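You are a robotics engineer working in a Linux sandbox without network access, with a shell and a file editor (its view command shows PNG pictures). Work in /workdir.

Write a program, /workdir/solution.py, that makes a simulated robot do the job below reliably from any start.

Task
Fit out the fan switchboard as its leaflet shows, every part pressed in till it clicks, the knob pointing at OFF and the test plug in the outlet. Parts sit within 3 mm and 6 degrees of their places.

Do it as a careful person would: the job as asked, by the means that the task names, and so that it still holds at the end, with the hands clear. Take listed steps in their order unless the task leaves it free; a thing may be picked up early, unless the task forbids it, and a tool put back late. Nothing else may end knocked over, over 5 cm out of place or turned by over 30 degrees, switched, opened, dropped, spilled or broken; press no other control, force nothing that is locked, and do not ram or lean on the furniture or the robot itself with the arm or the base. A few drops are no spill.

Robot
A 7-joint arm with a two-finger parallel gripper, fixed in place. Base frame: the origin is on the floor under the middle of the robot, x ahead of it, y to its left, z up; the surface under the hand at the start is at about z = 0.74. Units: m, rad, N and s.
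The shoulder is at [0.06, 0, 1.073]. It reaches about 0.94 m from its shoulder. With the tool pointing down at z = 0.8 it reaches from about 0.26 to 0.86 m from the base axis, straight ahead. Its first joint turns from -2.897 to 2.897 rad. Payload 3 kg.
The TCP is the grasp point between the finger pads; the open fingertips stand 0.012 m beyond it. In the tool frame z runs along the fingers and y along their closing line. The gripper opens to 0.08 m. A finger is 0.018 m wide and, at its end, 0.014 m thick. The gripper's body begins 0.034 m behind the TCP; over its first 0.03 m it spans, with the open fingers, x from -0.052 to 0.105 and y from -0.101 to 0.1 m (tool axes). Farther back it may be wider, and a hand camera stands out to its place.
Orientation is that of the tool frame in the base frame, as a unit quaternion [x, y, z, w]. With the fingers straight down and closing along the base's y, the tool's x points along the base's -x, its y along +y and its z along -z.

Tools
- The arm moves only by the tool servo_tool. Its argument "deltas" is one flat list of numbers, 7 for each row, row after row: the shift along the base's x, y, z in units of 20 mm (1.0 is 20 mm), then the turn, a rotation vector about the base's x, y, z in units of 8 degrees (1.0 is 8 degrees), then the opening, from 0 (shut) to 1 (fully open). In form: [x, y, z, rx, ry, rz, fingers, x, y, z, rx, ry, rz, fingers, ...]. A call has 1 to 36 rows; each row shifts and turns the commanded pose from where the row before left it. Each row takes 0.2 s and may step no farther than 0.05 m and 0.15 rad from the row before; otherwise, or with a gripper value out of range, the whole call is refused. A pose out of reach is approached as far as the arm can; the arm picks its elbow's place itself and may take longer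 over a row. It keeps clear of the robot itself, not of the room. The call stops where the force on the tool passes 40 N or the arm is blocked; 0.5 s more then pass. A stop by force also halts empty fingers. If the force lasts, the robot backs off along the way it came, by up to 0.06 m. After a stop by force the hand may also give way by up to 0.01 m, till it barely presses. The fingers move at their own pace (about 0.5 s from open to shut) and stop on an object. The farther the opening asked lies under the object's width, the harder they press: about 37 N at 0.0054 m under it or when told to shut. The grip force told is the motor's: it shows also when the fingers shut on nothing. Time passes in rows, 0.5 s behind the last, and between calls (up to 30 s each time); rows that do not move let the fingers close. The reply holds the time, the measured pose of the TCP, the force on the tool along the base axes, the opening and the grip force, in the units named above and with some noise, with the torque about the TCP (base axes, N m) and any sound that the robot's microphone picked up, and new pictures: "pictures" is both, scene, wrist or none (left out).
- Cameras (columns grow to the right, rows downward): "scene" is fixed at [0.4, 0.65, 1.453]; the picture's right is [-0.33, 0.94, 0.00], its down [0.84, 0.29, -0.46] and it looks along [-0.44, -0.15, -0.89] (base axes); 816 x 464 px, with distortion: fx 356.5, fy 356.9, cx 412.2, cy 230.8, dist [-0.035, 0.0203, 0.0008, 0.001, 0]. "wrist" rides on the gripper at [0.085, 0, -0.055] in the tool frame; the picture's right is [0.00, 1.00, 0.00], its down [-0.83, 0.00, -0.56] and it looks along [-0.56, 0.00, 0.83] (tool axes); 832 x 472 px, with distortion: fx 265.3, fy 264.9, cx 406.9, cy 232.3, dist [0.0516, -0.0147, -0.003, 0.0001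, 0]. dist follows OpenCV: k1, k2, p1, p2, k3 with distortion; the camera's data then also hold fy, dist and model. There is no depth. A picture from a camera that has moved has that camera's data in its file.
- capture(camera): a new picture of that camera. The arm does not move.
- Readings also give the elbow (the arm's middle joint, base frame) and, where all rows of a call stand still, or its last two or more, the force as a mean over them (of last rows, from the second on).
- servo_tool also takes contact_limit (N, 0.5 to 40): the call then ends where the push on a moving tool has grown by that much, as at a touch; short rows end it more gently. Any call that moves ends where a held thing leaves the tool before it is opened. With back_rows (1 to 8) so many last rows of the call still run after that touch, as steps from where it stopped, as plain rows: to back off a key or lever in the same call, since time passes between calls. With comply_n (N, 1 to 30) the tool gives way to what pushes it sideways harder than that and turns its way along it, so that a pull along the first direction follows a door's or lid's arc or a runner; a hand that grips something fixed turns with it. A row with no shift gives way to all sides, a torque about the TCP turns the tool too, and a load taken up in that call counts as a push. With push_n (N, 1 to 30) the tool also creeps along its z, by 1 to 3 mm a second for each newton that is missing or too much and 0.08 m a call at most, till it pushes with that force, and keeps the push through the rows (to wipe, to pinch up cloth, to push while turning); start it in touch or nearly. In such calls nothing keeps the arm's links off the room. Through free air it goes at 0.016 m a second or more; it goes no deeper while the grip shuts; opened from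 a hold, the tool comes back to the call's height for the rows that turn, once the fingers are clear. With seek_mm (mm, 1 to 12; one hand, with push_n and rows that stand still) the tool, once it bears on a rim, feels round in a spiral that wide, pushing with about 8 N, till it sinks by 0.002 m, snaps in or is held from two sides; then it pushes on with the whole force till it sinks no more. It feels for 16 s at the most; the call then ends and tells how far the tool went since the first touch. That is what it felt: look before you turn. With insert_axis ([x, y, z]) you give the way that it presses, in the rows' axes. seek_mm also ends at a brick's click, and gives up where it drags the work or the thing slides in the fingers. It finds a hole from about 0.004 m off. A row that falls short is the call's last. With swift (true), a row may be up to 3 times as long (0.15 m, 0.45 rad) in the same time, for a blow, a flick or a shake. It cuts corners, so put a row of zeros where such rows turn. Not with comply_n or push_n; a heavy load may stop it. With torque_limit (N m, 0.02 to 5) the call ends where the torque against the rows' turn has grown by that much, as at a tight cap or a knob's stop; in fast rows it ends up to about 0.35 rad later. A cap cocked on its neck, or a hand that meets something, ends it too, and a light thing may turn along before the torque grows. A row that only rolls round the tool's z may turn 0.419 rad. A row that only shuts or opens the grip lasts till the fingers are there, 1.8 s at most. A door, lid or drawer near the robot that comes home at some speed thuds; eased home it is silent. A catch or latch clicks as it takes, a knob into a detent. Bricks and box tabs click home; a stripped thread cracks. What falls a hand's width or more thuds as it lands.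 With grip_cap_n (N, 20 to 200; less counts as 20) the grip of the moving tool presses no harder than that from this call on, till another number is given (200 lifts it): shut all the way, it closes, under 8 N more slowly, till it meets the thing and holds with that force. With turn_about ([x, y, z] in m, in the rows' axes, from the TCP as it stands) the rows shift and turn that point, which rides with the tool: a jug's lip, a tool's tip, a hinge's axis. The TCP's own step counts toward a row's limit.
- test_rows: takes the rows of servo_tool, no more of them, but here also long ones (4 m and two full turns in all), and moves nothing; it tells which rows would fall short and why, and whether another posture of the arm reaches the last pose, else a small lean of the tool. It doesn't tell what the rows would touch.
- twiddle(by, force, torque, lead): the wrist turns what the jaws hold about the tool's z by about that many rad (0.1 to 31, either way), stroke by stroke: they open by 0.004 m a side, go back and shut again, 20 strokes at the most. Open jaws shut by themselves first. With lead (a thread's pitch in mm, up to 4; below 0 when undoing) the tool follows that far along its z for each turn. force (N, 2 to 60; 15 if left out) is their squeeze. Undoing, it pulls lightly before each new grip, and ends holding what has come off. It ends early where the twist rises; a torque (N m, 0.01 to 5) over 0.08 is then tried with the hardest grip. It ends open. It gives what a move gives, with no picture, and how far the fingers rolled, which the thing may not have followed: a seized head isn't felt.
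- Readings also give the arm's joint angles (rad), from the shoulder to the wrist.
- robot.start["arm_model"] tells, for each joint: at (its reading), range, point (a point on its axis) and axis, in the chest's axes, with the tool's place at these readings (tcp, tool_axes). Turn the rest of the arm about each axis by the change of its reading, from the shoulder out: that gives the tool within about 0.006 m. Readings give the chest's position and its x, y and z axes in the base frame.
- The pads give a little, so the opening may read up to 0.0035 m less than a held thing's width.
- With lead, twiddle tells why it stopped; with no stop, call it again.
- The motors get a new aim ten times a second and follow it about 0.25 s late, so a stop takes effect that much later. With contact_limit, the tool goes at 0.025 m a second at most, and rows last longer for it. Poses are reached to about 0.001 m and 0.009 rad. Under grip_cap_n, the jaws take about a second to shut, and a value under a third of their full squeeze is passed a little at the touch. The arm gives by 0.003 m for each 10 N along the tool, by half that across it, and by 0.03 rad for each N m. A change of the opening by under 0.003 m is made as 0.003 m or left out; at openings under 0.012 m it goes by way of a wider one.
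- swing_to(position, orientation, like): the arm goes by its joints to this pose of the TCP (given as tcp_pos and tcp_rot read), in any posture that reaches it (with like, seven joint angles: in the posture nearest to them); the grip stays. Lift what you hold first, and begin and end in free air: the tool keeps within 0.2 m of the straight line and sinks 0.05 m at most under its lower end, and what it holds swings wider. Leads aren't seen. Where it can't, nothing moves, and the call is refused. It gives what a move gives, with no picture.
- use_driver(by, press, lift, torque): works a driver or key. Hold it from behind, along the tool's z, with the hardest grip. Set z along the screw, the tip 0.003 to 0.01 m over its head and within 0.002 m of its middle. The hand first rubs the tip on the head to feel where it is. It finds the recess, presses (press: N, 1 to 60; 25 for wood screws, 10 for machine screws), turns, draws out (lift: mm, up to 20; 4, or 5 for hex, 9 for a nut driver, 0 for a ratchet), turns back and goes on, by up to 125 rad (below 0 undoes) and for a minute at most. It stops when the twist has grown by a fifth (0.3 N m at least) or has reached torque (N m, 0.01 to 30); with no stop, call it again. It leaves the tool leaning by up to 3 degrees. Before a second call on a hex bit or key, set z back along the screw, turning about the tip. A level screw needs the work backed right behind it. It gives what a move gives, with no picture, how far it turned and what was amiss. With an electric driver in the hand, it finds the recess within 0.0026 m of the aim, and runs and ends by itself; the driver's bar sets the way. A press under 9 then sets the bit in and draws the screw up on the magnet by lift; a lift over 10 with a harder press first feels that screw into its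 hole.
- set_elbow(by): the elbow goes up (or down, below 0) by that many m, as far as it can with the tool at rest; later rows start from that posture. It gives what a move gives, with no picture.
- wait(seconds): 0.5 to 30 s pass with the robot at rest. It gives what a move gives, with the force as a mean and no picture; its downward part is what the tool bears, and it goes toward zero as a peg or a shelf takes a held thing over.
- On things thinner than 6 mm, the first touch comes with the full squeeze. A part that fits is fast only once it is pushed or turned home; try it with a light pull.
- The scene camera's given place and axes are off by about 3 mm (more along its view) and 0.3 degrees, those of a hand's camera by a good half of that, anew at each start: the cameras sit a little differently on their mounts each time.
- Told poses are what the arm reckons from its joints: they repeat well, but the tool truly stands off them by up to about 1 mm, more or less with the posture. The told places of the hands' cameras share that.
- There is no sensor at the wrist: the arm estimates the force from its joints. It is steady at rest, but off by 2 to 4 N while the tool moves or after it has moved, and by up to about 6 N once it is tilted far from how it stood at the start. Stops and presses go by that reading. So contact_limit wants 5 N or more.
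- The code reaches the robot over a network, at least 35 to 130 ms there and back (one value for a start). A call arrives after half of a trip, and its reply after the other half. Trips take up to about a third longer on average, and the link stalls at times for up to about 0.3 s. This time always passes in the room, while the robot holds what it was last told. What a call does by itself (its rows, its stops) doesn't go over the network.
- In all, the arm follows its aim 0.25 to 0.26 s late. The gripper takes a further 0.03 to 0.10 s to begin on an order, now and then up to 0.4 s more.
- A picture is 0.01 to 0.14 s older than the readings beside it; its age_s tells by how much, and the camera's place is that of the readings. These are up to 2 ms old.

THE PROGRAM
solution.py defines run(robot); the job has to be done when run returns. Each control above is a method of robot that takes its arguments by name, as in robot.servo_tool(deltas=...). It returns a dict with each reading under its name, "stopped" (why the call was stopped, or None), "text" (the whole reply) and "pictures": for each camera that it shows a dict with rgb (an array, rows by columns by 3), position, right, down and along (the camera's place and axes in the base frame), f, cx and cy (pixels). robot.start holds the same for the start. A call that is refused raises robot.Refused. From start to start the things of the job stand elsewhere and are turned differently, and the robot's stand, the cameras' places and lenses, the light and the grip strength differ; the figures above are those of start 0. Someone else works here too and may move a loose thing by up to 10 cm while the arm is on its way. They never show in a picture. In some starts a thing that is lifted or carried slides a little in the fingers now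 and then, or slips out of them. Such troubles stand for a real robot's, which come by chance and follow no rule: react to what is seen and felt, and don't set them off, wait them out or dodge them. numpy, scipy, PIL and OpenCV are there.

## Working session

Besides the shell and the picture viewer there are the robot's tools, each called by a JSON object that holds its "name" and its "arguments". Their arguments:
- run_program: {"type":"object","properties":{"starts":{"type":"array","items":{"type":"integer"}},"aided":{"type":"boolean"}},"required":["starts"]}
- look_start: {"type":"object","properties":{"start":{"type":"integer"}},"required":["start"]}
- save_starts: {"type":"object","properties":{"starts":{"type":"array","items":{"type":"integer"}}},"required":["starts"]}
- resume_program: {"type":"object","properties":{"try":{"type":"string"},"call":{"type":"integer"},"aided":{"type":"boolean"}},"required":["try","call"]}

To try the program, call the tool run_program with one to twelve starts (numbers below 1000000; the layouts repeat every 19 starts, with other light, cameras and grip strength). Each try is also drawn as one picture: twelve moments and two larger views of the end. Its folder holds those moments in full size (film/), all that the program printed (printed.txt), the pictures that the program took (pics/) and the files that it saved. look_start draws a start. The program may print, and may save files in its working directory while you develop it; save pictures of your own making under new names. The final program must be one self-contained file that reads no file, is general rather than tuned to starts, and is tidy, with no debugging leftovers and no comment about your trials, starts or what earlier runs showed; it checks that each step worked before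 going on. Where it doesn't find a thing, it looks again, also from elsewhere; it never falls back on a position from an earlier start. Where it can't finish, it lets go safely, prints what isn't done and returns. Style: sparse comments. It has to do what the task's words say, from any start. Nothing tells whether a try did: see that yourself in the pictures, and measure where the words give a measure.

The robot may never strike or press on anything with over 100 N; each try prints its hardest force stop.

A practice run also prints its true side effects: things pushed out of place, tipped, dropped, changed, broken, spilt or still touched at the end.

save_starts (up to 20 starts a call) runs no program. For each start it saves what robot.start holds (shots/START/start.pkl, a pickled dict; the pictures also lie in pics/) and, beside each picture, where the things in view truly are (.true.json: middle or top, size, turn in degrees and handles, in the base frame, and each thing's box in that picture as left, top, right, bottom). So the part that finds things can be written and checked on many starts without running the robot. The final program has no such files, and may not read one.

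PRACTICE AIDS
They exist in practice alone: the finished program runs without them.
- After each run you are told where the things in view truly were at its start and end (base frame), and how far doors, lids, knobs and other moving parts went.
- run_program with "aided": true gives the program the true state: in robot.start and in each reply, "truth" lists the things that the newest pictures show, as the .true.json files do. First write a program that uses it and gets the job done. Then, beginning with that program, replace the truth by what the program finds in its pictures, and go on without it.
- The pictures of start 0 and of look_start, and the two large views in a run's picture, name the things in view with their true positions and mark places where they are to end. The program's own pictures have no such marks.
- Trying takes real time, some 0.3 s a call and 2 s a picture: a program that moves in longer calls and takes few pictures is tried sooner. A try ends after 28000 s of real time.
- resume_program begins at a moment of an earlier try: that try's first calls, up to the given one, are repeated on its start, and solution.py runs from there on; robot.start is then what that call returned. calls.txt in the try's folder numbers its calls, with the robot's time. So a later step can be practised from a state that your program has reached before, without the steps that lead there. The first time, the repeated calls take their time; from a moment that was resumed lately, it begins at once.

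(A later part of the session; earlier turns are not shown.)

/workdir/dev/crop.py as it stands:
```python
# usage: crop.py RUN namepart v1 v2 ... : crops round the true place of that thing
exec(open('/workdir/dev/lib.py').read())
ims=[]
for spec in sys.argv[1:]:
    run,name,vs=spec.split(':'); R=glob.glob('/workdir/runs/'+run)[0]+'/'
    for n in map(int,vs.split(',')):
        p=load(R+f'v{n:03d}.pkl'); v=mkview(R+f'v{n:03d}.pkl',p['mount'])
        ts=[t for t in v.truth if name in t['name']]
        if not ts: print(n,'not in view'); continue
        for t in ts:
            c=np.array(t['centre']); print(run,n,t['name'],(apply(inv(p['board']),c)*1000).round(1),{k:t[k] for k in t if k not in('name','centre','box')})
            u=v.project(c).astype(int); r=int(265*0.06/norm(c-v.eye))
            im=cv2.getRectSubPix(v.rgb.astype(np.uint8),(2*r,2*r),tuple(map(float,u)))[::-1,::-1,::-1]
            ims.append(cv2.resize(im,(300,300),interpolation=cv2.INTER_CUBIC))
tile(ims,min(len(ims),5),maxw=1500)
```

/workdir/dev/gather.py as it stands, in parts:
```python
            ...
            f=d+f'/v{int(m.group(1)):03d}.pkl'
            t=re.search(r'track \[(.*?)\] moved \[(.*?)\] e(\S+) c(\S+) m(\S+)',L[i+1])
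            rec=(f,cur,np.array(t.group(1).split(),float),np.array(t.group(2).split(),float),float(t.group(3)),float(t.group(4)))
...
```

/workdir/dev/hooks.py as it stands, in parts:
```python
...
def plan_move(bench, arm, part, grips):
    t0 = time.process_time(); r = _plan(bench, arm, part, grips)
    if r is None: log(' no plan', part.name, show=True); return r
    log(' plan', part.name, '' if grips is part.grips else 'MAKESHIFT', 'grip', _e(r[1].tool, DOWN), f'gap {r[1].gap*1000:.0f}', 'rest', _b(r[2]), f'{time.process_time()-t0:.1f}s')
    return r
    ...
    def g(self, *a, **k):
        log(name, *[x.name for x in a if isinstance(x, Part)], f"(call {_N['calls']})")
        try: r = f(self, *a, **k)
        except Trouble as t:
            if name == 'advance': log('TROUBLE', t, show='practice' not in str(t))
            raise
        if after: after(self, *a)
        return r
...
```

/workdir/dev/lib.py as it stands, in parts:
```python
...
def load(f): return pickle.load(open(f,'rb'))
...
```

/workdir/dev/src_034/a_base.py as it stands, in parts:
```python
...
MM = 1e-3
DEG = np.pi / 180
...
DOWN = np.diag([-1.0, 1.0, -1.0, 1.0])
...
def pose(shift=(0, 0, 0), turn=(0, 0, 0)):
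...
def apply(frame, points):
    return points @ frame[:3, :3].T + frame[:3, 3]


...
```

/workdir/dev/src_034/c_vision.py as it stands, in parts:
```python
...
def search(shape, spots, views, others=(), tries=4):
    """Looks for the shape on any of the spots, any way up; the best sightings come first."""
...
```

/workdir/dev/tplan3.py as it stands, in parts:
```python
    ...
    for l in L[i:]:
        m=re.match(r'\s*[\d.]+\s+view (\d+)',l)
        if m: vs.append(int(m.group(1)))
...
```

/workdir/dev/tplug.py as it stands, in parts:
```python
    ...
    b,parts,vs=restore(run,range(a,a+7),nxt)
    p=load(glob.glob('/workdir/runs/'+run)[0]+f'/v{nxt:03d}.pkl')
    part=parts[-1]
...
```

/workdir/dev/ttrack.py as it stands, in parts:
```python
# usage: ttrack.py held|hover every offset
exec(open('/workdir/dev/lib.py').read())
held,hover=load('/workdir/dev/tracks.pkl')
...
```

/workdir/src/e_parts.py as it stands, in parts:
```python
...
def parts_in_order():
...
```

{"name": "run_program", "arguments": {"starts": [127,128,129,130], "aided": true}}

```text
start 127: the program ran to its end; ended at 865 s after 330 calls; force stops 0; side effects: none; picture: runs/036_start127/film.png
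truly, at the start (base frame, m): black fuse module middle [0.227, 0.343, 0.758], turned -21.0 degrees; red lamp module middle [0.156, 0.348, 0.755], turned 126.0 degrees; white switch module middle [0.111, 0.453, 0.756], turned 167.0 degrees; grey regulator module middle [0.329, 0.318, 0.759], turned -106.0 degrees; white switch module middle [0.031, 0.502, 0.756], turned -43.0 degrees; white outlet module middle [0.182, 0.75, 0.754], turned -153.0 degrees; cover frame middle [0.347, 0.591, 0.745], turned 122.0 degrees; speed knob middle [0.116, 0.706, 0.749], turned -119.0 degrees; orange test plug middle [0.458, 0.436, 0.762], turned -137.0 degrees; red t-shirt middle [0.509, 0.215, 0.757], its own corners (two of the hem, then the upper outer ends) [[0.619, 0.241, 0.757], [0.474, 0.302, 0.753], [0.348, 0.128, 0.761], [0.444, 0.095, 0.784]], the middle of its top edge [0.504, 0.154, 0.741], 36% lying open
truly, at the end (base frame, m): black fuse module middle [0.227, 0.343, 0.758], turned -21.0 degrees; red lamp module middle [0.156, 0.348, 0.755], turned 126.0 degrees; white switch module middle [0.111, 0.453, 0.756], turned 167.0 degrees; grey regulator module middle [0.329, 0.318, 0.759], turned -106.0 degrees; white switch module middle [0.031, 0.502, 0.756], turned -43.0 degrees; white outlet module middle [0.182, 0.75, 0.754], turned -153.0 degrees; cover frame middle [0.347, 0.591, 0.745], turned 122.0 degrees; speed knob middle [0.116, 0.706, 0.749], turned -119.0 degrees; orange test plug middle [-0.002, 0.774, 0.756], turned -3.0 degrees; cracked impeller middle [0.091, 0.787, 0.756], turned -47.0 degrees; switchboard leaflet middle [0.477, 0.745, 0.873], turned -49.0 degrees; yellow scrap tray middle [-0.029, 0.659, 0.752], turned -45.0 degrees; white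 grille middle [-0.159, 0.774, 0.822], turned -45.0 degrees; exhaust fan leaflet middle [0.112, 1.046, 0.873], turned -45.0 degrees
 114.0  no plan test plug
 114.0  no plan test plug
 114.0 TROUBLE the hand finds no way to take the test plug
 171.7  no plan test plug
 171.7  no plan test plug
 171.7 TROUBLE the hand finds no way to take the test plug
 229.2  no plan test plug
 229.2  no plan test plug
 229.2 TROUBLE the hand finds no way to take the test plug
 287.0  no plan test plug
 287.0  no plan test plug
 287.0 TROUBLE the hand finds no way to take the test plug
 343.5  no plan test plug
 343.5  no plan test plug
 343.5 TROUBLE the hand finds no way to take the test plug
 401.8  no plan test plug
 401.8  no plan test plug
 401.8 TROUBLE the hand finds no way to take the test plug
 459.6  no plan test plug
 459.6  no plan test plug
 459.6 TROUBLE the hand finds no way to take the test plug
 509.4 UNTWIST [2.861, -0.892, -1.735, 2.218, -1.204, 1.251, -0.567]
 540.8  no plan test plug
 564.4 TROUBLE the fingers met something on the way to the test plug
 592.6  no plan test plug
 629.9 TROUBLE the fingers met something on the way to the test plug
 659.1  no plan test plug
 659.1  no plan test plug
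 659.1 TROUBLE the hand finds no way to take the test plug
 717.1  no plan test plug
 717.1  no plan test plug
 717.1 TROUBLE the hand finds no way to take the test plug
 774.7  no plan test plug
 812.1 TROUBLE the fingers met something on the way to the test plug
Stopped: STUCK [2].
Not fitted: test plug, fuse, lamp, first switch, second switch, regulator, outlet, cover frame, knob.
 864.9 end {'calls': 330, 'views': 102}

start 128: the program ran to its end; ended at 1002 s after 385 calls; force stops 0; side effects: none; picture: runs/036_start128/film.png
truly, at the start (base frame, m): black fuse module middle [0.057, 0.459, 0.758], turned -97.0 degrees; red lamp module middle [0.174, 0.355, 0.755], turned 45.0 degrees; white switch module middle [0.158, 0.427, 0.756], turned 158.0 degrees; grey regulator module middle [0.382, 0.414, 0.759], turned 77.0 degrees; white switch module middle [0.244, 0.344, 0.756], turned 41.0 degrees; white outlet module middle [-0.007, 0.511, 0.754], turned 137.0 degrees; cover frame middle [0.289, 0.692, 0.745], turned -52.0 degrees; speed knob middle [0.102, 0.725, 0.749], turned -5.0 degrees; orange test plug middle [0.433, 0.559, 0.761], turned 50.0 degrees; yellow scrap tray middle [-0.064, 0.693, 0.752], turned -45.0 degrees
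truly, at the end (base frame, m): black fuse module middle [0.057, 0.459, 0.758], turned -97.0 degrees; red lamp module middle [0.174, 0.355, 0.755], turned 45.0 degrees; white switch module middle [0.158, 0.427, 0.756], turned 158.0 degrees; grey regulator module middle [0.382, 0.414, 0.759], turned 77.0 degrees; white switch module middle [0.244, 0.344, 0.756], turned 41.0 degrees; white outlet module middle [-0.007, 0.511, 0.754], turned 137.0 degrees; cover frame middle [0.289, 0.692, 0.745], turned -52.0 degrees; speed knob middle [0.102, 0.725, 0.749], turned -5.0 degrees; orange test plug middle [0.095, 0.621, 0.761], turned 69.0 degrees; cracked impeller middle [0.055, 0.822, 0.756], turned -45.0 degrees; yellow scrap tray middle [-0.064, 0.693, 0.752], turned -45.0 degrees; switchboard leaflet middle [0.464, 0.771, 0.873], turned -46.0 degrees; white grille middle [-0.194, 0.81, 0.822], turned -45.0 degrees; exhaust fan leaflet middle [0.077, 1.081, 0.873], turned -45.0 degrees
 171.4 TROUBLE the test plug has left the fingers
 243.1 TROUBLE the test plug has left the fingers
 308.7 TROUBLE the test plug is not where it was
 379.9 TROUBLE the test plug has left the fingers
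 454.2 TROUBLE the test plug has left the fingers
 555.9 TROUBLE the fingers did not get hold of the test plug
 587.1  no plan test plug
 689.4 TROUBLE the fingers did not get hold of the test plug
 755.5 TROUBLE the test plug is not where it was
 790.5 TROUBLE the test plug is not to be seen
 848.7 TROUBLE the test plug is not to be seen
 940.0 TROUBLE the test plug is not where it was
Stopped: STUCK [2].
Not fitted: test plug, fuse, lamp, first switch, second switch, regulator, outlet, cover frame, knob.
1001.8 end {'calls': 385, 'views': 110}

start 129: the program ran to its end; ended at 1953 s after 727 calls; force stops 1, the hardest at 40 N; side effects: none; picture: runs/036_start129/film.png
truly, at the start (base frame, m): black fuse module middle [0.39, 0.001, 0.758], turned 35.0 degrees; red lamp module middle [0.556, -0.055, 0.755], turned -65.0 degrees; white switch module middle [0.353, 0.172, 0.756], turned 117.0 degrees; grey regulator module middle [0.489, -0.088, 0.759], turned -6.0 degrees; white switch module middle [0.637, 0.34, 0.756], turned -36.0 degrees; white outlet module middle [0.374, 0.287, 0.754], turned 9.0 degrees; cover frame middle [0.674, 0.171, 0.745], turned -92.0 degrees; speed knob middle [0.59, 0.278, 0.749], turned -176.0 degrees; orange test plug middle [0.621, -0.046, 0.763], turned 94.0 degrees; switchboard leaflet middle [0.863, 0.121, 0.873], turned -86.0 degrees; red t-shirt middle [0.512, -0.258, 0.757], its own corners (two of the hem, then the upper outer ends) [[0.608, -0.317, 0.757], [0.549, -0.172, 0.753], [0.337, -0.205, 0.761], [0.381, -0.297, 0.784]], the middle of its top edge [0.465, -0.298, 0.741], 36% lying open
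truly, at the end (base frame, m): black fuse module middle [0.39, 0.001, 0.758], turned 35.0 degrees; red lamp module middle [0.556, -0.055, 0.755], turned -65.0 degrees; white switch module middle [0.353, 0.172, 0.756], turned 117.0 degrees; grey regulator module middle [0.489, -0.088, 0.759], turned -6.0 degrees; white switch module middle [0.637, 0.34, 0.756], turned -36.0 degrees; white outlet module middle [0.374, 0.287, 0.754], turned 9.0 degrees; cover frame middle [0.675, 0.171, 0.745], turned -92.0 degrees; speed knob middle [0.619, 0.277, 0.749], turned -46.0 degrees; orange test plug middle [0.81, -0.144, 0.756], turned 38.0 degrees; cracked impeller middle [0.62, 0.443, 0.756], turned -90.0 degrees; yellow scrap tray middle [0.445, 0.435, 0.752], turned -90.0 degrees; switchboard leaflet middle [0.863, 0.121, 0.873], turned -86.0 degrees; white grille middle [0.435, 0.61, 0.822], turned -90.0 degrees; exhaust fan leaflet middle [0.819, 0.61, 0.873], turned -90.0 degrees
 377.8  no plan test plug
 648.4 TROUBLE the test plug is not to be seen
 705.5 TROUBLE the test plug is not to be seen
 705.5 UNTWIST [2.845, -0.925, -2.007, 1.693, -1.121, 1.501, -0.497]
 767.7 TROUBLE the test plug is not to be seen
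 824.9 TROUBLE the test plug is not to be seen
 881.7 TROUBLE the test plug is not to be seen
 939.3 TROUBLE the test plug is not to be seen
 939.3 UNTWIST [2.798, -0.88, -2.075, 1.712, -0.986, 1.395, -0.333]
1001.4 TROUBLE the test plug is not to be seen
1059.3 TROUBLE the test plug is not to be seen
1117.1 TROUBLE the test plug is not to be seen
1174.7 TROUBLE the test plug is not to be seen
1233.2 TROUBLE the test plug is not to be seen
1233.2 UNTWIST [2.786, -0.845, -2.04, 1.815, -1.098, 1.368, -0.565]
1297.2  no plan test plug
1333.4  no plan test plug
1333.4  no plan test plug
1333.4 TROUBLE the hand finds no way to take the test plug
1391.1 TROUBLE the test plug is not to be seen
1447.7  no plan test plug
1447.7  no plan test plug
1447.7 TROUBLE the hand finds no way to take the test plug
1539.6 TROUBLE the test plug is not where it was
1569.8 TROUBLE the test plug is not to be seen
1628.2 TROUBLE the test plug is not to be seen
1686.4 TROUBLE the test plug is not to be seen
1686.4 UNTWIST [2.857, -0.923, -2.025, 1.651, -1.016, 1.466, -0.337]
1748.2 TROUBLE the test plug is not to be seen
1806.2 TROUBLE the test plug is not to be seen
1863.9 TROUBLE the test plug is not to be seen
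1921.9 TROUBLE the test plug is not to be seen
Stopped: STUCK [3, 7, 7].
Not fitted: test plug, fuse, lamp, first switch, second switch, regulator, outlet, cover frame, knob.
1952.8 end {'calls': 727, 'views': 210}

start 130: the program ran to its end; ended at 1598 s after 617 calls; force stops 0; side effects: sb lamp on the floor; picture: runs/036_start130/film.png
truly, at the start (base frame, m): black fuse module middle [0.393, 0.388, 0.758], turned 165.0 degrees; red lamp module middle [0.203, 0.369, 0.755], turned 98.0 degrees; white switch module middle [0.173, 0.706, 0.756], turned -114.0 degrees; grey regulator module middle [0.282, 0.273, 0.759], turned 169.0 degrees; white switch module middle [0.098, 0.51, 0.756], turned -55.0 degrees; white outlet module middle [0.063, 0.567, 0.754], turned -142.0 degrees; cover frame middle [0.364, 0.623, 0.745], turned -42.0 degrees; speed knob middle [0.159, 0.428, 0.749], turned -101.0 degrees; orange test plug middle [0.448, 0.432, 0.761], turned -102.0 degrees; yellow scrap tray middle [0.007, 0.693, 0.752], turned -45.0 degrees; white grille middle [-0.124, 0.81, 0.822], turned -45.0 degrees; cracked impeller middle [0.125, 0.822, 0.756], turned -45.0 degrees
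truly, at the end (base frame, m): black fuse module middle [0.393, 0.388, 0.758], turned 164.0 degrees; white switch module middle [0.171, 0.698, 0.756], turned -115.0 degrees; grey regulator module middle [0.282, 0.273, 0.759], turned 169.0 degrees; white switch module middle [0.098, 0.51, 0.756], turned -55.0 degrees; white outlet module middle [0.051, 0.558, 0.754], turned -145.0 degrees; cover frame middle [0.364, 0.623, 0.745], turned -42.0 degrees; speed knob middle [0.157, 0.429, 0.749], turned -101.0 degrees; orange test plug middle [0.181, 0.404, 0.76], turned -129.0 degrees; cracked impeller middle [0.125, 0.822, 0.756], turned -45.0 degrees; switchboard leaflet middle [0.473, 0.761, 0.873], turned -45.0 degrees; yellow scrap tray middle [0.007, 0.693, 0.752], turned -45.0 degrees; white grille middle [-0.124, 0.81, 0.822], turned -45.0 degrees; exhaust fan leaflet middle [0.148, 1.081, 0.873], turned -45.0 degrees
 351.1  no plan test plug
 386.3 TROUBLE the test plug is not where it was
 414.0  no plan test plug
 527.5 TROUBLE the fingers did not get hold of the test plug
 628.6 TROUBLE the fingers did not get hold of the test plug
 884.7 TROUBLE the test plug has left the fingers
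 954.8 TROUBLE the test plug has left the fingers
 983.9  no plan test plug
1074.2 TROUBLE the test plug is not where it was
1172.8 TROUBLE the fingers did not get hold of the test plug
1276.4 TROUBLE the fingers did not get hold of the test plug
1372.6 TROUBLE the test plug has left the fingers
1468.0 TROUBLE the fingers did not get hold of the test plug
1537.1 TROUBLE the test plug has left the fingers
Stopped: STUCK [2, 6, 12].
Not fitted: test plug, fuse, lamp, first switch, second switch, regulator, outlet, cover frame, knob.
1597.9 end {'calls': 617, 'views': 158}
```

```bash
cd /workdir && cat > dev/tum.py <<'EOF'
# usage: tum.py RUN name : steps with the truth of that thing beside each view that was tracked
exec(open('/workdir/dev/lib.py').read())
import re
R=glob.glob('/workdir/runs/'+sys.argv[1])[0]+'/'; name=sys.argv[2]
lo,hi=(float(x) for x in sys.argv[3:5]) if len(sys.argv)>3 else (0,1e9)
last=None; tr=''
def up(rv):
    m=Rotation.from_rotvec(np.array(rv)*DEG).as_matrix(); return f'tilt {np.arccos(m[2,2].clip(-1,1))/DEG:.0f} up {m[2].round(2)}'
def nums(s): return [float(x) for x in s.split()]
for l in open(R+'log.txt'):
    try: t=float(l[:6])
    except: continue
    if not lo<=t<=hi: continue
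    l=l[6:].rstrip()
    m=re.match(r'\s+view (\d+)',l)
    if m:
        p=load(R+f'v{int(m[1]):03d}.pkl'); last=int(m[1])
        for x in p.get('truth') or []:
            if name in x['name'] and 'board' in p: tr=f"TRUE {(apply(inv(p['board']),np.array(x['centre']))*1000).round()} tilt {x.get('tilt',0)}"
        continue
    part=[q for q in parts_in_order() if name in q.name][0] if 'part' not in dir() else part
    def mid(v): return (apply(pose(np.array(v[:3])*MM,np.array(v[3:])*DEG),part.shape.middle)*1000).round()
    if l.startswith('   track'):
        v=nums(re.search(r'\[(.*?)\]',l)[1]); print(f'{t:6.0f} v{last} track',mid(v),up(v[3:]),l[l.rindex(']')+1:],tr)
    elif l.startswith('    ') and name in l and '#' not in l:
        m=re.search(r'\[(.*?)\]',l); v=m and nums(m[1]); print(f'{t:6.0f} v{last} SURVEY',*((mid(v),up(v[3:])) if v else ['None']),tr)
    elif l.startswith('  plan'):
        g,*r=[nums(x) for x in re.findall(r'\[(.*?)\]',l)]; T=DOWN@pose(np.array(g[:3])*MM,np.array(g[3:])*DEG)
        print(f'{t:6.0f}  plan','MAKESHIFT'*('MAKESHIFT' in l),'tips',(apply(T,Z*.012)*1000).round(),'along',T[:3,2].round(1),'across',T[:3,1].round(1),re.search(r'gap \d+',l)[0],*((mid(r[0]),up(r[0][3:])) if r else ['seat']))
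    elif re.search('TROUBLE|TUMBLED|DROPPED|UNTWIST',l): print(f'{t:6.0f}',l[:90])
    elif ' n1 ' in l: print(f'{t:6.0f}     ',re.search(r'op \S+',l)[0])
EOF
OMP_NUM_THREADS=1 python3 dev/tum.py 036_start128 plug | cut -c1-170
```

```text
    34 v8 SURVEY [126. 186. -18.] tilt 0 up [ 0.01 -0.    1.  ] TRUE [126. 186. -17.] tilt 0
    34  plan  tips [ 0.  0. 21.] along [ 0.  0. -1.] across [0. 1. 0.] gap 53 seat
    58 v9 track [126. 186. -18.] tilt 0 up [ 0. -0.  1.]  e0.82 c0.80 m0.55 TRUE [126. 187. -18.] tilt 0
    62      op 39.2
    71      op 39.2
    72      op 54.4
    74  TUMBLED test plug [  92.6  206.1   46.3 -142.6  -66.1  -48.5]
   105 v16 SURVEY [ 52.  85. -19.] tilt 179 up [ 0.01  0.03 -1.  ] TRUE [ 52.  86. -18.] tilt 180
   105  plan  tips [ 0. 10. 25.] along [ 0.  -0.7  0.7] across [ 1.  0. -0.] gap 46 [-224. -164.  -19.] tilt 90 up [0. 1. 0.]
   136 v17 track [ 52.  85. -18.] tilt 178 up [ 0.    0.03 -1.  ]  e0.77 c0.93 m0.00 TRUE [ 52.  86. -18.] tilt 180
   140      op 29.6
   148 v18 track [-224. -161.    9.] tilt 99 up [ 0.    0.99 -0.15]  e0.57 c0.89 m0.00 TRUE [-224. -161.   10.] tilt 101
   153      op 37.4
   154  plan  tips [ 0. 10. 35.] along [ 0.  -0.7 -0.7] across [ 1.  0. -0.] gap 46 [-196.   -8.  -18.] tilt 0 up [0. 0. 1.]
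   166 v19 track [-224. -163.  -19.] tilt 90 up [ 0.  1. -0.]  e0.84 c0.94 m0.00 TRUE [-223. -161.  -18.] tilt 90
   170      op 27.4
   171  TROUBLE the test plug has left the fingers
   204 v26 SURVEY [-225. -163.  -20.] tilt 89 up [0.02 1.   0.01] TRUE [-225. -161.  -18.] tilt 90
   204  plan  tips [ 0. 10. 35.] along [ 0.  -0.7 -0.7] across [ 1.  0. -0.] gap 46 [-200.   -8.  -18.] tilt 0 up [0. 0. 1.]
   238 v27 track [-225. -163.  -19.] tilt 89 up [0.01 1.   0.01]  e0.86 c0.94 m0.00 TRUE [-224. -162.  -17.] tilt 90
   242      op 27.4
   243  TROUBLE the test plug has left the fingers
   275 v34 SURVEY [-226. -179.  -19.] tilt 91 up [-0.02  1.   -0.01] TRUE [-226. -162.  -17.] tilt 90
   275  plan  tips [-0.  9. 35.] along [-0.  -0.9 -0.5] across [-1.  0. -0.] gap 46 [-224. -164.  -18.] tilt 0 up [0. 0. 1.]
   309 v35 track [-226. -179.  -20.] tilt 91 up [ 0.97 -0.24 -0.01]  e0.19 c0.56 m0.29 TRUE [-226. -162.  -19.] tilt 90
   309  TROUBLE the test plug is not where it was
   340 v42 SURVEY [-226. -163.  -19.] tilt 89 up [0.02 1.   0.02] TRUE [-226. -162.  -19.] tilt 90
   340  plan  tips [ 0. 10. 35.] along [ 0.  -0.7 -0.7] across [ 1.  0. -0.] gap 46 [-200.   -8.  -18.] tilt 0 up [0. 0. 1.]
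   375 v43 track [-226. -163.  -19.] tilt 89 up [0.01 1.   0.01]  e0.85 c0.94 m0.00 TRUE [-226. -162.  -17.] tilt 90
   379      op 26.6
   380  TROUBLE the test plug has left the fingers
   413 v50 SURVEY [-229. -163.  -19.] tilt 89 up [0.02 1.   0.01] TRUE [-229. -163.  -17.] tilt 90
   413  plan  tips [ 0. 10. 35.] along [ 0.  -0.7 -0.7] across [ 1.  0. -0.] gap 46 [-196.   -8.  -18.] tilt 0 up [0. 0. 1.]
   449 v51 track [-229. -164.  -19.] tilt 89 up [0.01 1.   0.01]  e0.82 c0.93 m0.00 TRUE [-229. -163.  -17.] tilt 90
   453      op 26.6
   454  TROUBLE the test plug has left the fingers
   486 v58 SURVEY [-229. -163.  -19.] tilt 89 up [0.02 1.   0.01] TRUE [-229. -163.  -17.] tilt 90
   486  plan  tips [  0. -13.  30.] along [ 0. -1.  0.] across [-1. -0.  0.] gap 51 [-200.   -8.  -19.] tilt 90 up [0. 1. 0.]
   522 v59 track [-230. -163.  -19.] tilt 90 up [0.02 1.   0.01]  e0.87 c0.82 m0.85 TRUE [-230. -162.  -18.] tilt 90
   526      op 36.3
   534 v60 track [-200.   -9.    5.] tilt 89 up [0.02 1.   0.01]  e0.87 c0.76 m0.00 TRUE [-200.   -9.    6.] tilt 90
   539      op 44.0
   540  plan  tips [-0.  9. 35.] along [-0.  -0.9 -0.5] across [-1.  0. -0.] gap 46 [-224. -164.  -18.] tilt 0 up [ 0. -0.  1.]
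   552 v61 track [-201.   -8.  -20.] tilt 90 up [ 0.  1. -0.]  e0.94 c0.87 m0.88 TRUE [-200.   -8.  -18.] tilt 90
   556      op 0.0
   556  TROUBLE the fingers did not get hold of the test plug
   587 v68 SURVEY [-200. -164.  -19.] tilt 90 up [ 0.02  1.   -0.  ] TRUE [-200. -164.  -18.] tilt 90
   587  plan MAKESHIFT tips [-0. -3. 22.] along [-0. -1.  0.] across [ 0. -0. -1.] gap 56 [-196.  -68.  -20.] tilt 90 up [ 0.  1. -0.]
   621 v69 track [-200. -164.  -19.] tilt 90 up [ 0.01  1.   -0.01]  e0.78 c0.78 m0.00 TRUE [-200. -164.  -18.] tilt 90
   626      op 42.5
   630 v70 track [-197.  -68.    5.] tilt 90 up [-0.    1.    0.01]  e0.77 c0.93 m0.00 TRUE [-196.  -68.    6.] tilt 89
   634      op 50.3
   636  plan  tips [ -0. -13.  30.] along [-0. -1.  0.] across [ 1. -0.  0.] gap 51 [-196.  -68.  -20.] tilt 90 up [-0.  1. -0.]
   649 v71 track [-195.  -68.  -19.] tilt 90 up [ 0.01  1.   -0.  ]  e0.79 c0.62 m0.00 TRUE [-196.  -68.  -18.] tilt 90
   654      op 36.3
   662 v72 track [-197.  -69.    7.] tilt 90 up [-0.01  1.    0.01]  e0.69 c0.83 m0.00 TRUE [-197.  -68.    8.] tilt 90
   667      op 44.4
   668  plan  tips [-0.  9. 35.] along [-0.  -0.9 -0.5] across [-1.  0. -0.] gap 46 [-224. -164.  -18.] tilt 0 up [ 0. -0.  1.]
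   685 v73 track [-196.  -68.  -19.] tilt 90 up [0.01 1.   0.  ]  e0.89 c0.70 m0.88 TRUE [-196.  -67.  -18.] tilt 90
   689      op 0.0
   689  TROUBLE the fingers did not get hold of the test plug
   719 v80 SURVEY [-307.  107.  -26.] tilt 10 up [0.16 0.08 0.98] TRUE [-157.   -8.  -17.] tilt 71
   719  plan  tips [-2.  0. 35.] along [-0.7  0.  -0.7] across [0. 1. 0.] gap 53 [   0. -168.  -18.] tilt 0 up [0. 0. 1.]
   756 v81 track [-322.  101.  -16.] tilt 10 up [ 0.04 -0.17  0.98]  e0.30 c0.78 m0.33 TRUE [-157.   -9.  -17.] tilt 71
   756  TROUBLE the test plug is not where it was
   790 v88 SURVEY None TRUE [-157.   -9.  -17.] tilt 71
   790  TROUBLE the test plug is not to be seen
   849 v95 SURVEY None TRUE [-157.   -8.  -18.] tilt 71
   849  TROUBLE the test plug is not to be seen
   907 v102 SURVEY [-152.   -5.  -23.] tilt 19 up [0.07 0.32 0.95] TRUE [-157.   -8.  -16.] tilt 71
   907  plan  tips [ -0. -12.  21.] along [-0.  -0.3 -1. ] across [-1.  0. -0.] gap 45 [-196.   -8.  -18.] tilt 0 up [0. 0. 1.]
   940 v103 track [-154.   -3.  -18.] tilt 35 up [-0.19  0.55  0.81]  e0.15 c0.53 m0.26 TRUE [-157.   -8.  -18.] tilt 71
   940  TROUBLE the test plug is not where it was
   971 v110 SURVEY [-307.  110.  -22.] tilt 81 up [0.99 0.   0.16] TRUE [-157.   -8.  -18.] tilt 71
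```

```bash
cd /workdir && OMP_NUM_THREADS=1 python3 dev/tum.py 036_start130 plug | grep -v "  op " | cut -c1-160
```

```text
    33 v8 SURVEY [176.  57. -18.] tilt 0 up [0.   0.01 1.  ] TRUE [178.  58. -20.] tilt 0
    33  plan  tips [ 0.  0. 21.] along [ 0.  0. -1.] across [-0. -1.  0.] gap 53 seat
    60 v9 track [176.  57. -17.] tilt 0 up [0. 0. 1.]  e0.92 c0.86 m0.86 TRUE [176.  56. -18.] tilt 0
    77  TUMBLED test plug [-182.1  161.6    8.1 -107.1 -113.8  -27.9]
   110 v16 SURVEY [-189.  138.  -24.] tilt 90 up [ 0.97 -0.23  0.01] TRUE [-189.  137.  -23.] tilt 90
   110  plan  tips [-9.  0. 30.] along [-1.  0. -0.] across [0. 1. 0.] gap 53 [172. -92. -20.] tilt 90 up [ 1. -0.  0.]
   145 v17 track [-189.  138.  -24.] tilt 90 up [ 0.97 -0.24  0.  ]  e0.83 c0.84 m0.78 TRUE [-189.  137.  -23.] tilt 90
   157 v18 track [173. -92.   6.] tilt 89 up [1.   0.04 0.01]  e0.90 c0.82 m0.00 TRUE [173. -93.   6.] tilt 90
   163  plan  tips [-2. -0. 35.] along [-0.7 -0.  -0.7] across [ 0. -1. -0.] gap 53 [ 112. -112.  -18.] tilt 0 up [0. 0. 1.]
   179 v19 track [174. -95. -22.] tilt 91 up [ 0.98 -0.18 -0.02]  e0.73 c0.91 m0.00 TRUE [173. -96. -23.] tilt 90
   179  plan  tips [-9.  0. 30.] along [-1.  0. -0.] across [0. 1. 0.] gap 53 [172. -92. -20.] tilt 90 up [ 1. -0.  0.]
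   196 v20 track [173. -96. -23.] tilt 90 up [ 0.97 -0.25 -0.01]  e0.81 c0.85 m0.79 TRUE [173. -96. -23.] tilt 90
   204 v21 track [172. -91.   4.] tilt 89 up [1.   0.03 0.01]  e0.93 c0.83 m0.00 TRUE [172. -92.   4.] tilt 90
   210  plan  tips [-2. -0. 35.] along [-0.7 -0.  -0.7] across [ 0. -1. -0.] gap 53 [ 112. -112.  -18.] tilt 0 up [0. 0. 1.]
   227 v22 track [173. -93. -22.] tilt 91 up [ 0.99 -0.12 -0.02]  e0.72 c0.88 m0.00 TRUE [173. -96. -23.] tilt 90
   227  plan  tips [-9. -0. 30.] along [-1. -0. -0.] across [ 0. -1. -0.] gap 53 [172. -92. -20.] tilt 90 up [ 1. -0.  0.]
   240 v23 track [174. -94. -24.] tilt 91 up [ 0.98 -0.2  -0.02]  e0.70 c0.88 m0.00 TRUE [173. -96. -23.] tilt 90
   248 v24 track [173. -90.   6.] tilt 90 up [ 1.   -0.05 -0.01]  e0.64 c0.80 m0.00 TRUE [171. -93.   6.] tilt 89
   254  plan  tips [-2. -0. 35.] along [-0.7 -0.  -0.7] across [ 0. -1. -0.] gap 53 [ 112. -112.  -18.] tilt 0 up [0. 0. 1.]
   267 v25 track [172. -92. -23.] tilt 89 up [ 0.97 -0.23  0.01]  e0.77 c0.94 m0.00 TRUE [171. -93. -23.] tilt 90
   267  plan  tips [-2. -0. 35.] along [-0.7 -0.  -0.7] across [ 0. -1. -0.] gap 53 [ 112. -112.  -18.] tilt 0 up [0. 0. 1.]
   279 v26 track [172. -92. -23.] tilt 89 up [ 0.97 -0.23  0.01]  e0.74 c0.92 m0.00 TRUE [171. -93. -23.] tilt 90
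   291 v27 track [ 114. -111.    7.] tilt 13 up [ 0.22 -0.02  0.98]  e0.63 c0.88 m0.00 TRUE [ 113. -111.    7.] tilt 10
   297  plan  tips [ 0.  0. 21.] along [ 0.  0. -1.] across [-0. -1.  0.] gap 53 seat
   300 v28 track [ 118. -112.  -17.] tilt 0 up [-0.    0.01  1.  ]  e0.88 c0.85 m0.80 TRUE [ 118. -113.  -18.] tilt 0
   300  plan  tips [ 0.  0. 21.] along [ 0.  0. -1.] across [-0. -1.  0.] gap 53 seat
   303 v29 track [ 118. -112.  -17.] tilt 0 up [-0.01  0.01  1.  ]  e0.89 c0.85 m0.79 TRUE [ 118. -113.  -18.] tilt 0
   319  TUMBLED test plug [-245.5  166.8   28.3  -79.3 -121.7  -27.8]
   351 v36 SURVEY [-205.   87.  -20.] tilt 89 up [0.01 1.   0.01] TRUE [-205.   86.  -19.] tilt 90
   351  plan MAKESHIFT tips [ 0. -3. 22.] along [-0. -1. -0.] across [ 0.3 -0.   1. ] gap 64 [-196.  -28.  -19.] tilt 90 up [0. 1. 0.]
   386 v37 track [-198.   77.  -21.] tilt 97 up [ 0.04  0.99 -0.13]  e0.19 c0.00 m0.00 TRUE [-195.  183.  -19.] tilt 90
   386  TROUBLE the test plug is not where it was
   414 v44 SURVEY [-196.  184.  -20.] tilt 89 up [-0.    1.    0.01] TRUE [-195.  183.  -19.] tilt 90
   414  plan MAKESHIFT tips [-1. -3. 22.] along [-0.3 -1.  -0. ] across [ 0. -0.  1.] gap 56 [-196.  -28.  -20.] tilt 90 up [-0.  1. -0.]
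   449 v45 track [-195.  183.  -19.] tilt 91 up [-0.02  1.   -0.01]  e0.74 c0.92 m0.00 TRUE [-195.  183.  -20.] tilt 90
   458 v46 track [-196.  -18.    3.] tilt 91 up [ 0.25  0.97 -0.01]  e0.69 c0.87 m0.00 TRUE [-196.  -27.    4.] tilt 89
   465  plan  tips [ -0. -13.  30.] along [-0. -1.  0.] across [ 1. -0.  0.] gap 51 [-196.  -28.  -20.] tilt 90 up [-0.  1. -0.]
   479 v47 track [-196.  -36.  -19.] tilt 89 up [0.01 1.   0.01]  e0.78 c0.80 m0.00 TRUE [-196.  -37.  -20.] tilt 90
   479  plan  tips [ -0. -13.  30.] along [-0. -1.  0.] across [ 1. -0.  0.] gap 51 [-196.  -28.  -20.] tilt 90 up [-0.  1. -0.]
   491 v48 track [-196.  -36.  -19.] tilt 90 up [0.01 1.   0.01]  e0.75 c0.82 m0.00 TRUE [-196.  -37.  -20.] tilt 90
   500 v49 track [-196.  -26.    6.] tilt 90 up [-0.  1. -0.]  e0.62 c0.80 m0.00 TRUE [-196.  -29.    5.] tilt 91
   506  plan  tips [-0.  9. 35.] along [-0.  -0.9 -0.5] across [-1.  0. -0.] gap 46 [172. -92. -18.] tilt 0 up [0. 0. 1.]
   524 v50 track [-196.  -28.  -20.] tilt 90 up [ 0.01  1.   -0.  ]  e0.85 c0.86 m0.85 TRUE [-196.  -30.  -20.] tilt 90
   528  TROUBLE the fingers did not get hold of the test plug
   560 v57 SURVEY [-157.  -88.  -20.] tilt 90 up [ 0.    1.   -0.01] TRUE [-157.  -89.  -20.] tilt 90
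   560  plan  tips [ -0. -13.  30.] along [-0. -1.  0.] across [ 1. -0.  0.] gap 51 [-196.  -28.  -19.] tilt 90 up [-0.  1. -0.]
   595 v58 track [-157.  -88.  -20.] tilt 90 up [ 0.01  1.   -0.  ]  e0.67 c0.80 m0.00 TRUE [-157.  -89.  -20.] tilt 90
   606 v59 track [-196.  -28.    6.] tilt 90 up [-0.01  1.    0.01]  e0.56 c0.78 m0.00 TRUE [-195.  -28.    5.] tilt 89
   611  plan  tips [ 0. 10. 35.] along [ 0.  -0.7 -0.7] across [ 1.  0. -0.] gap 46 [ 116. -112.  -18.] tilt 0 up [-0.  0.  1.]
   624 v60 track [-196.  -27.  -19.] tilt 90 up [ 0.  1. -0.]  e0.77 c0.94 m0.00 TRUE [-195.  -27.  -20.] tilt 90
   629  TROUBLE the fingers did not get hold of the test plug
   659 v67 SURVEY [-177.  -24.  -20.] tilt 90 up [ 0.02  1.   -0.  ] TRUE [-177.  -25.  -20.] tilt 90
   659  plan  tips [-0.  9. 35.] along [-0.  -0.9 -0.5] across [-1.  0. -0.] gap 46 [172. -92. -18.] tilt 0 up [0. 0. 1.]
   695 v68 track [-175.  -25.  -21.] tilt 89 up [0.01 1.   0.01]  e0.86 c0.85 m0.86 TRUE [-177.  -25.  -19.] tilt 90
   714 v69 track [171. -92.   8.] tilt 9 up [-0.    0.15  0.99]  e0.83 c0.84 m0.00 TRUE [170. -92.   8.] tilt 9
   720  plan  tips [ 0.  0. 21.] along [ 0.  0. -1.] across [-0. -1.  0.] gap 53 seat
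   725 v70 track [174. -91. -17.] tilt 0 up [-0. -0.  1.]  e0.90 c0.84 m0.70 TRUE [174. -93. -17.] tilt 0
   741  TUMBLED test plug [ 194.2  176.2    4.9   -1.2 -133.7   -0.4]
   771 v77 SURVEY [251. 150. -20.] tilt 179 up [-0.01  0.01 -1.  ] TRUE [250. 149. -18.] tilt 180
   771  plan  tips [ 0. 10. 25.] along [ 0.  -0.7  0.7] across [ 1.  0. -0.] gap 46 [-196.  -28.  -19.] tilt 90 up [-0.  1.  0.]
   806 v78 track [250. 149. -18.] tilt 177 up [-0.    0.05 -1.  ]  e0.82 c0.93 m0.00 TRUE [250. 149. -18.] tilt 180
   818 v79 track [-199.  -26.    7.] tilt 97 up [-0.    0.99 -0.12]  e0.70 c0.84 m0.00 TRUE [-201.  -27.    8.] tilt 100
   824  plan  tips [  0. -13.  30.] along [ 0. -1.  0.] across [-1. -0.  0.] gap 51 [ 116. -112.  -20.] tilt 90 up [ 0.  1. -0.]
   840 v80 track [-200.  -26.  -19.] tilt 91 up [ 0.02  1.   -0.01]  e0.87 c0.83 m0.73 TRUE [-200.  -27.  -18.] tilt 90
   840  plan  tips [  0. -13.  30.] along [ 0. -1.  0.] across [-1. -0.  0.] gap 51 [ 116. -112.  -20.] tilt 90 up [ 0.  1. -0.]
   852 v81 track [-199.  -26.  -19.] tilt 91 up [ 0.02  1.   -0.01]  e0.83 c0.83 m0.74 TRUE [-200.  -27.  -18.] tilt 90
   862 v82 track [ 116. -111.    6.] tilt 90 up [-0.03  1.    0.  ]  e0.78 c0.80 m0.00 TRUE [ 117. -112.    7.] tilt 90
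   868  plan  tips [-0.  9. 35.] along [-0.  -0.9 -0.5] across [-1.  0. -0.] gap 46 [-196.  -28.  -18.] tilt 0 up [0. 0. 1.]
   880 v83 track [ 116. -112.  -19.] tilt 90 up [ 0.  1. -0.]  e0.85 c0.87 m0.87 TRUE [ 116. -113.  -18.] tilt 90
   885  TROUBLE the test plug has left the fingers
   915 v90 SURVEY [ 118. -111.  -19.] tilt 89 up [0.01 1.   0.01] TRUE [ 117. -111.  -18.] tilt 90
   915  plan  tips [-0.  9. 35.] along [-0.  -0.9 -0.5] across [-1.  0. -0.] gap 46 [172. -92. -18.] tilt 0 up [-0.  0.  1.]
   949 v91 track [ 118. -111.  -19.] tilt 90 up [0.01 1.   0.  ]  e0.83 c0.87 m0.87 TRUE [ 117. -111.  -19.] tilt 90
   955  TROUBLE the test plug has left the fingers
   984 v98 SURVEY [  52. -107.  -20.] tilt 90 up [0.01 1.   0.01] TRUE [  51. -109.  -19.] tilt 90
   984  plan MAKESHIFT tips [-0. -3. 22.] along [-0. -1. -0.] across [-0.5  0.  -0.9] gap 69 [172. -92. -20.] tilt 90 up [ 0.  1. -0.]
  1019 v99 track [  52. -107.  -20.] tilt 90 up [0.01 1.   0.01]  e0.70 c0.89 m0.00 TRUE [  51. -109.  -19.] tilt 90
  1027 v100 track [165. -93.   7.] tilt 93 up [-0.09  0.99 -0.05]  e0.72 c0.89 m0.00 TRUE [165. -94.   8.] tilt 93
  1034  plan  tips [ 0. 10. 35.] along [ 0.  -0.7 -0.7] across [ 1.  0. -0.] gap 46 [ 112. -112.  -18.] tilt 0 up [0. 0. 1.]
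  1050 v101 track [172. -93. -19.] tilt 90 up [ 0.  1. -0.]  e0.82 c0.92 m0.00 TRUE [170. -94. -19.] tilt 90
  1063 v102 track [ 107. -111.    6.] tilt 9 up [-0.01  0.16  0.99]  e0.89 c0.88 m0.00 TRUE [ 107. -111.    7.] tilt 9
  1069  plan  tips [ 0.  0. 21.] along [ 0.  0. -1.] across [-0. -1.  0.] gap 53 seat
  1074 v103 track [ 109. -107.  -18.] tilt 0 up [0. 0. 1.]  e0.17 c0.00 m0.53 TRUE [  3. -84. -19.] tilt 90
  1074  TROUBLE the test plug is not where it was
  1103 v110 SURVEY [  4. -83. -20.] tilt 89 up [0.04 1.   0.01] TRUE [  3. -84. -19.] tilt 90
  1103  plan  tips [  0. -13.  30.] along [ 0. -1.  0.] across [-1. -0.  0.] gap 51 [-196.  -28.  -20.] tilt 90 up [-0.  1. -0.]
  1138 v111 track [  3. -83. -20.] tilt 90 up [0.03 1.   0.  ]  e0.77 c0.85 m0.77 TRUE [  3. -84. -19.] tilt 90
  1150 v112 track [-197.  -26.    7.] tilt 90 up [-0.03  1.    0.  ]  e0.86 c0.71 m0.00 TRUE [-198.  -27.    7.] tilt 90
  1156  plan  tips [-0.  9. 35.] along [-0.  -0.9 -0.5] across [-1.  0. -0.] gap 46 [172. -92. -18.] tilt 0 up [-0.  0.  1.]
  1169 v113 track [-196.  -27.  -20.] tilt 91 up [ 0.02  1.   -0.01]  e0.94 c0.84 m0.86 TRUE [-197.  -28.  -19.] tilt 90
  1173  TROUBLE the fingers did not get hold of the test plug
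  1204 v120 SURVEY [-181.  -39.  -20.] tilt 90 up [0.01 1.   0.  ] TRUE [-180.  -40.  -19.] tilt 90
  1204  plan  tips [ -0. -13.  30.] along [-0. -1.  0.] across [ 1. -0.  0.] gap 51 [172. -92. -20.] tilt 90 up [ 0.  1. -0.]
  1238 v121 track [-180.  -39.  -19.] tilt 90 up [0.01 1.   0.01]  e0.72 c0.79 m0.00 TRUE [-180.  -40.  -19.] tilt 90
  1250 v122 track [172. -91.   6.] tilt 90 up [-0.01  1.    0.  ]  e0.63 c0.70 m0.00 TRUE [171. -93.   6.] tilt 90
  1255  plan  tips [-0.  9. 35.] along [-0.  -0.9 -0.5] across [-1.  0. -0.] gap 46 [172. -92. -18.] tilt 0 up [0. 0. 1.]
  1272 v123 track [172. -93. -20.] tilt 90 up [ 0.  1. -0.]  e0.82 c0.88 m0.89 TRUE [171. -94. -19.] tilt 90
  1276  TROUBLE the fingers did not get hold of the test plug
  1306 v130 SURVEY [ 148. -115.  -20.] tilt 90 up [ 0.04  1.   -0.01] TRUE [ 148. -116.  -19.] tilt 90
  1306  plan  tips [ -0. -13.  30.] along [-0. -1.  0.] across [ 1. -0.  0.] gap 51 [-196.  -28.  -20.] tilt 90 up [-0.  1. -0.]
  1339 v131 track [ 147. -114.  -20.] tilt 90 up [ 0.03  1.   -0.  ]  e0.69 c0.79 m0.00 TRUE [ 148. -116.  -19.] tilt 90
  1350 v132 track [-196.  -28.    5.] tilt 90 up [-0.03  1.    0.  ]  e0.56 c0.77 m0.00 TRUE [-195.  -29.    6.] tilt 90
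  1356  plan  tips [ 0. 10. 35.] along [ 0.  -0.7 -0.7] across [ 1.  0. -0.] gap 46 [ 112. -112.  -18.] tilt 0 up [-0.  0.  1.]
  1368 v133 track [-195.  -27.  -19.] tilt 90 up [ 0.  1. -0.]  e0.78 c0.94 m0.00 TRUE [-195.  -28.  -19.] tilt 90
  1373  TROUBLE the test plug has left the fingers
  1403 v140 SURVEY [-164.   -5.  -20.] tilt 90 up [0.   1.   0.01] TRUE [-165.   -6.  -19.] tilt 90
  1403  plan  tips [ 0.  9. 23.] along [ 0. -1.  0.] across [-1. -0.  0.] gap 46 [ 112. -112.  -19.] tilt 90 up [-0.  1.  0.]
  1436 v141 track [-164.   -5.  -19.] tilt 90 up [0.01 1.   0.  ]  e0.82 c0.84 m0.65 TRUE [-165.   -6.  -19.] tilt 90
  1447 v142 track [ 113. -112.    6.] tilt 90 up [-0.  1.  0.]  e0.82 c0.83 m0.00 TRUE [ 112. -113.    6.] tilt 90
  1452  plan  tips [-0.  9. 35.] along [-0.  -0.9 -0.5] across [-1.  0. -0.] gap 46 [172. -92. -18.] tilt 0 up [0. 0. 1.]
  1464 v143 track [ 113. -112.  -20.] tilt 90 up [ 0.  1. -0.]  e0.83 c0.87 m0.88 TRUE [ 113. -112.  -19.] tilt 90
  1468  TROUBLE the fingers did not get hold of the test plug
  1498 v150 SURVEY [   7. -153.  -19.] tilt 90 up [0.03 1.   0.  ] TRUE [   7. -154.  -19.] tilt 90
  1498  plan  tips [ 0. 10. 35.] along [ 0.  -0.7 -0.7] across [ 1.  0. -0.] gap 46 [ 104. -116.  -18.] tilt 0 up [0. 0. 1.]
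  1532 v151 track [   6. -152.  -19.] tilt 90 up [ 0.02  1.   -0.  ]  e0.85 c0.93 m0.00 TRUE [   7. -154.  -19.] tilt 90
  1537  TROUBLE the test plug has left the fingers
  1567 v158 SURVEY [   7. -151.  -20.] tilt 90 up [-0.19  0.98  0.  ] TRUE [   7. -152.  -19.] tilt 90
```

```bash
cd /workdir && OMP_NUM_THREADS=1 python3 dev/tum.py 036_start129 plug 560 1600| grep -v "  op \|not to be seen" | cut -c1-160; echo; OMP_NUM_THREADS=1 python3 dev/tum.py 036_start127 plug 70 650| grep -v "  op \|no way" | cut -c1-160; OMP_NUM_THREADS=1 python3 dev/crop.py 036_start129:plug:66,67,68,69,70 036_start127:plug:11,12,13,14,16 036_start128:plug:82,83,84,85,88 >/dev/null
```

```text
   561  plan  tips [ 3.  0. 35.] along [ 0.9  0.  -0.5] across [ 0. -1.  0.] gap 53 [-200.    0.  -18.] tilt 0 up [0. 0. 1.]
   572 v50 track [-200.  -61.  -24.] tilt 90 up [-0.97 -0.24 -0.  ]  e0.95 c0.85 m0.87 TRUE [-200.  -61.  -22.] tilt 90
   572  plan  tips [ 3.  0. 35.] along [ 0.9  0.  -0.5] across [ 0. -1.  0.] gap 53 [-200.    0.  -18.] tilt 0 up [0. 0. 1.]
   584 v51 track [-200.  -61.  -23.] tilt 90 up [-0.97 -0.25 -0.  ]  e0.97 c0.85 m0.88 TRUE [-200.  -61.  -22.] tilt 90
   597 v52 track [-202.    4.    9.] tilt 8 up [-0.13 -0.03  0.99]  e1.00 c0.87 m0.00 TRUE [-203.    3.    8.] tilt 8
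   602  plan  tips [ 0.  0. 21.] along [ 0.  0. -1.] across [-0. -1.  0.] gap 53 seat
   606 v53 track [-206.    5.  -17.] tilt 0 up [-0. -0.  1.]  e0.89 c0.82 m0.87 TRUE [-207.    5.  -18.] tilt 0
   606  plan  tips [ 0.  0. 21.] along [ 0.  0. -1.] across [-0. -1.  0.] gap 53 seat
   609 v54 track [-206.    5.  -17.] tilt 0 up [-0. -0.  1.]  e0.90 c0.84 m0.88 TRUE [-207.    5.  -18.] tilt 0
   624  TUMBLED test plug [ 191.1  159.6   45.8 -147.4   95.9    9.6]
   648 v61 SURVEY None TRUE [258. 295. -23.] tilt 90
   706 v68 SURVEY None TRUE [258. 295. -24.] tilt 90
   706  UNTWIST [2.845, -0.925, -2.007, 1.693, -1.121, 1.501, -0.497]
   768 v75 SURVEY None TRUE [258. 295. -24.] tilt 90
   825 v82 SURVEY None TRUE [258. 295. -25.] tilt 90
   882 v89 SURVEY None TRUE [258. 295. -24.] tilt 90
   939 v96 SURVEY None TRUE [258. 295. -26.] tilt 90
   939  UNTWIST [2.798, -0.88, -2.075, 1.712, -0.986, 1.395, -0.333]
  1001 v103 SURVEY None TRUE [259. 295. -24.] tilt 90
  1059 v110 SURVEY None TRUE [258. 295. -24.] tilt 90
  1117 v117 SURVEY None TRUE [258. 295. -25.] tilt 90
  1175 v124 SURVEY None TRUE [259. 295. -25.] tilt 90
  1233 v131 SURVEY None TRUE [258. 295. -23.] tilt 90
  1233  UNTWIST [2.786, -0.845, -2.04, 1.815, -1.098, 1.368, -0.565]
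  1297 v138 SURVEY [254. 273. -13.] tilt 94 up [-0.98 -0.17 -0.07] TRUE [258. 295. -24.] tilt 90
  1297  plan MAKESHIFT tips [-3.  2. 23.] along [ 0.8 -0.4 -0.3] across [-0.   0.6 -0.8] gap 71 [-200.    0.  -20.] tilt 90 up [-1. -0.  0.]
  1333 v139 track [258. 294. -26.] tilt 89 up [-0.99 -0.12  0.02]  e0.77 c0.90 m0.00 TRUE [259. 295. -24.] tilt 90
  1333  TROUBLE the hand finds no way to take the test plug
  1391 v146 SURVEY None TRUE [259. 295. -24.] tilt 90
  1448 v153 SURVEY [247. 283. -31.] tilt 2 up [-0.03  0.01  1.  ] TRUE [258. 295. -24.] tilt 90
  1448  TROUBLE the hand finds no way to take the test plug
  1506 v160 SURVEY [-320.  111.  -25.] tilt 90 up [-0.98  0.2   0.  ] TRUE [258. 295. -25.] tilt 90
  1506  plan  tips [ 3.  0. 37.] along [ 1.  0. -0.] across [ 0. -1.  0.] gap 53 [-196.  -60.  -20.] tilt 90 up [-1. -0.  0.]
  1540 v161 track [-318.  118.  -16.] tilt 84 up [-0.61 -0.79  0.11]  e0.31 c0.77 m0.23 TRUE [259. 295. -26.] tilt 90
  1540  TROUBLE the test plug is not where it was
  1570 v168 SURVEY None TRUE [259. 295. -26.] tilt 90

    84  TUMBLED test plug [-220.    32.1   45.  -139.3  -69.7  -48.5]
   114 v17 SURVEY [-385.   31.  -24.] tilt 90 up [ 0.98 -0.22 -0.  ] TRUE [-384.   32.  -23.] tilt 90
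   172 v24 SURVEY [-386.   31.  -24.] tilt 90 up [ 0.97 -0.23  0.01] TRUE [-384.   32.  -23.] tilt 90
   229 v31 SURVEY [-385.   31.  -24.] tilt 90 up [ 0.98 -0.22 -0.  ] TRUE [-384.   32.  -22.] tilt 90
   287 v38 SURVEY [-386.   31.  -24.] tilt 90 up [ 0.96 -0.26 -0.01] TRUE [-384.   32.  -22.] tilt 90
   344 v45 SURVEY [-385.   31.  -24.] tilt 89 up [ 0.97 -0.23  0.01] TRUE [-384.   32.  -22.] tilt 90
   402 v52 SURVEY [-385.   31.  -24.] tilt 90 up [ 0.97 -0.24 -0.  ] TRUE [-384.   32.  -22.] tilt 90
   460 v59 SURVEY [-385.   31.  -23.] tilt 91 up [ 0.97 -0.26 -0.01] TRUE [-384.   32.  -23.] tilt 90
   509 v64 SURVEY [-387.   32.  -25.] tilt 90 up [ 0.97 -0.25 -0.  ] TRUE [-384.   32.  -23.] tilt 90
   509  UNTWIST [2.861, -0.892, -1.735, 2.218, -1.204, 1.251, -0.567]
   541  plan MAKESHIFT tips [-3. -0. 23.] along [-0.9 -0.2  0.3] across [-0.2 -0.6 -0.8] gap 72 [-200.    0.  -21.] tilt 90 up [ 1. -0. -0.]
   561 v65 track [-385.   29.  -24.] tilt 90 up [ 0.97 -0.25  0.  ]  e0.62 c0.86 m0.00 TRUE [-384.   31.  -22.] tilt 90
   564  TROUBLE the fingers met something on the way to the test plug
   593 v72 SURVEY [-385.   31.  -24.] tilt 90 up [ 0.97 -0.24 -0.  ] TRUE [-384.   31.  -22.] tilt 90
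   593  plan MAKESHIFT tips [-3. -0. 23.] along [-0.9 -0.2  0.3] across [-0.2 -0.6 -0.8] gap 66 [-200.    0.  -21.] tilt 90 up [ 1. -0. -0.]
   626 v73 track [-384.   31.  -23.] tilt 91 up [ 0.97 -0.24 -0.01]  e0.68 c0.88 m0.00 TRUE [-384.   32.  -22.] tilt 90
   630  TROUBLE the fingers met something on the way to the test plug
```

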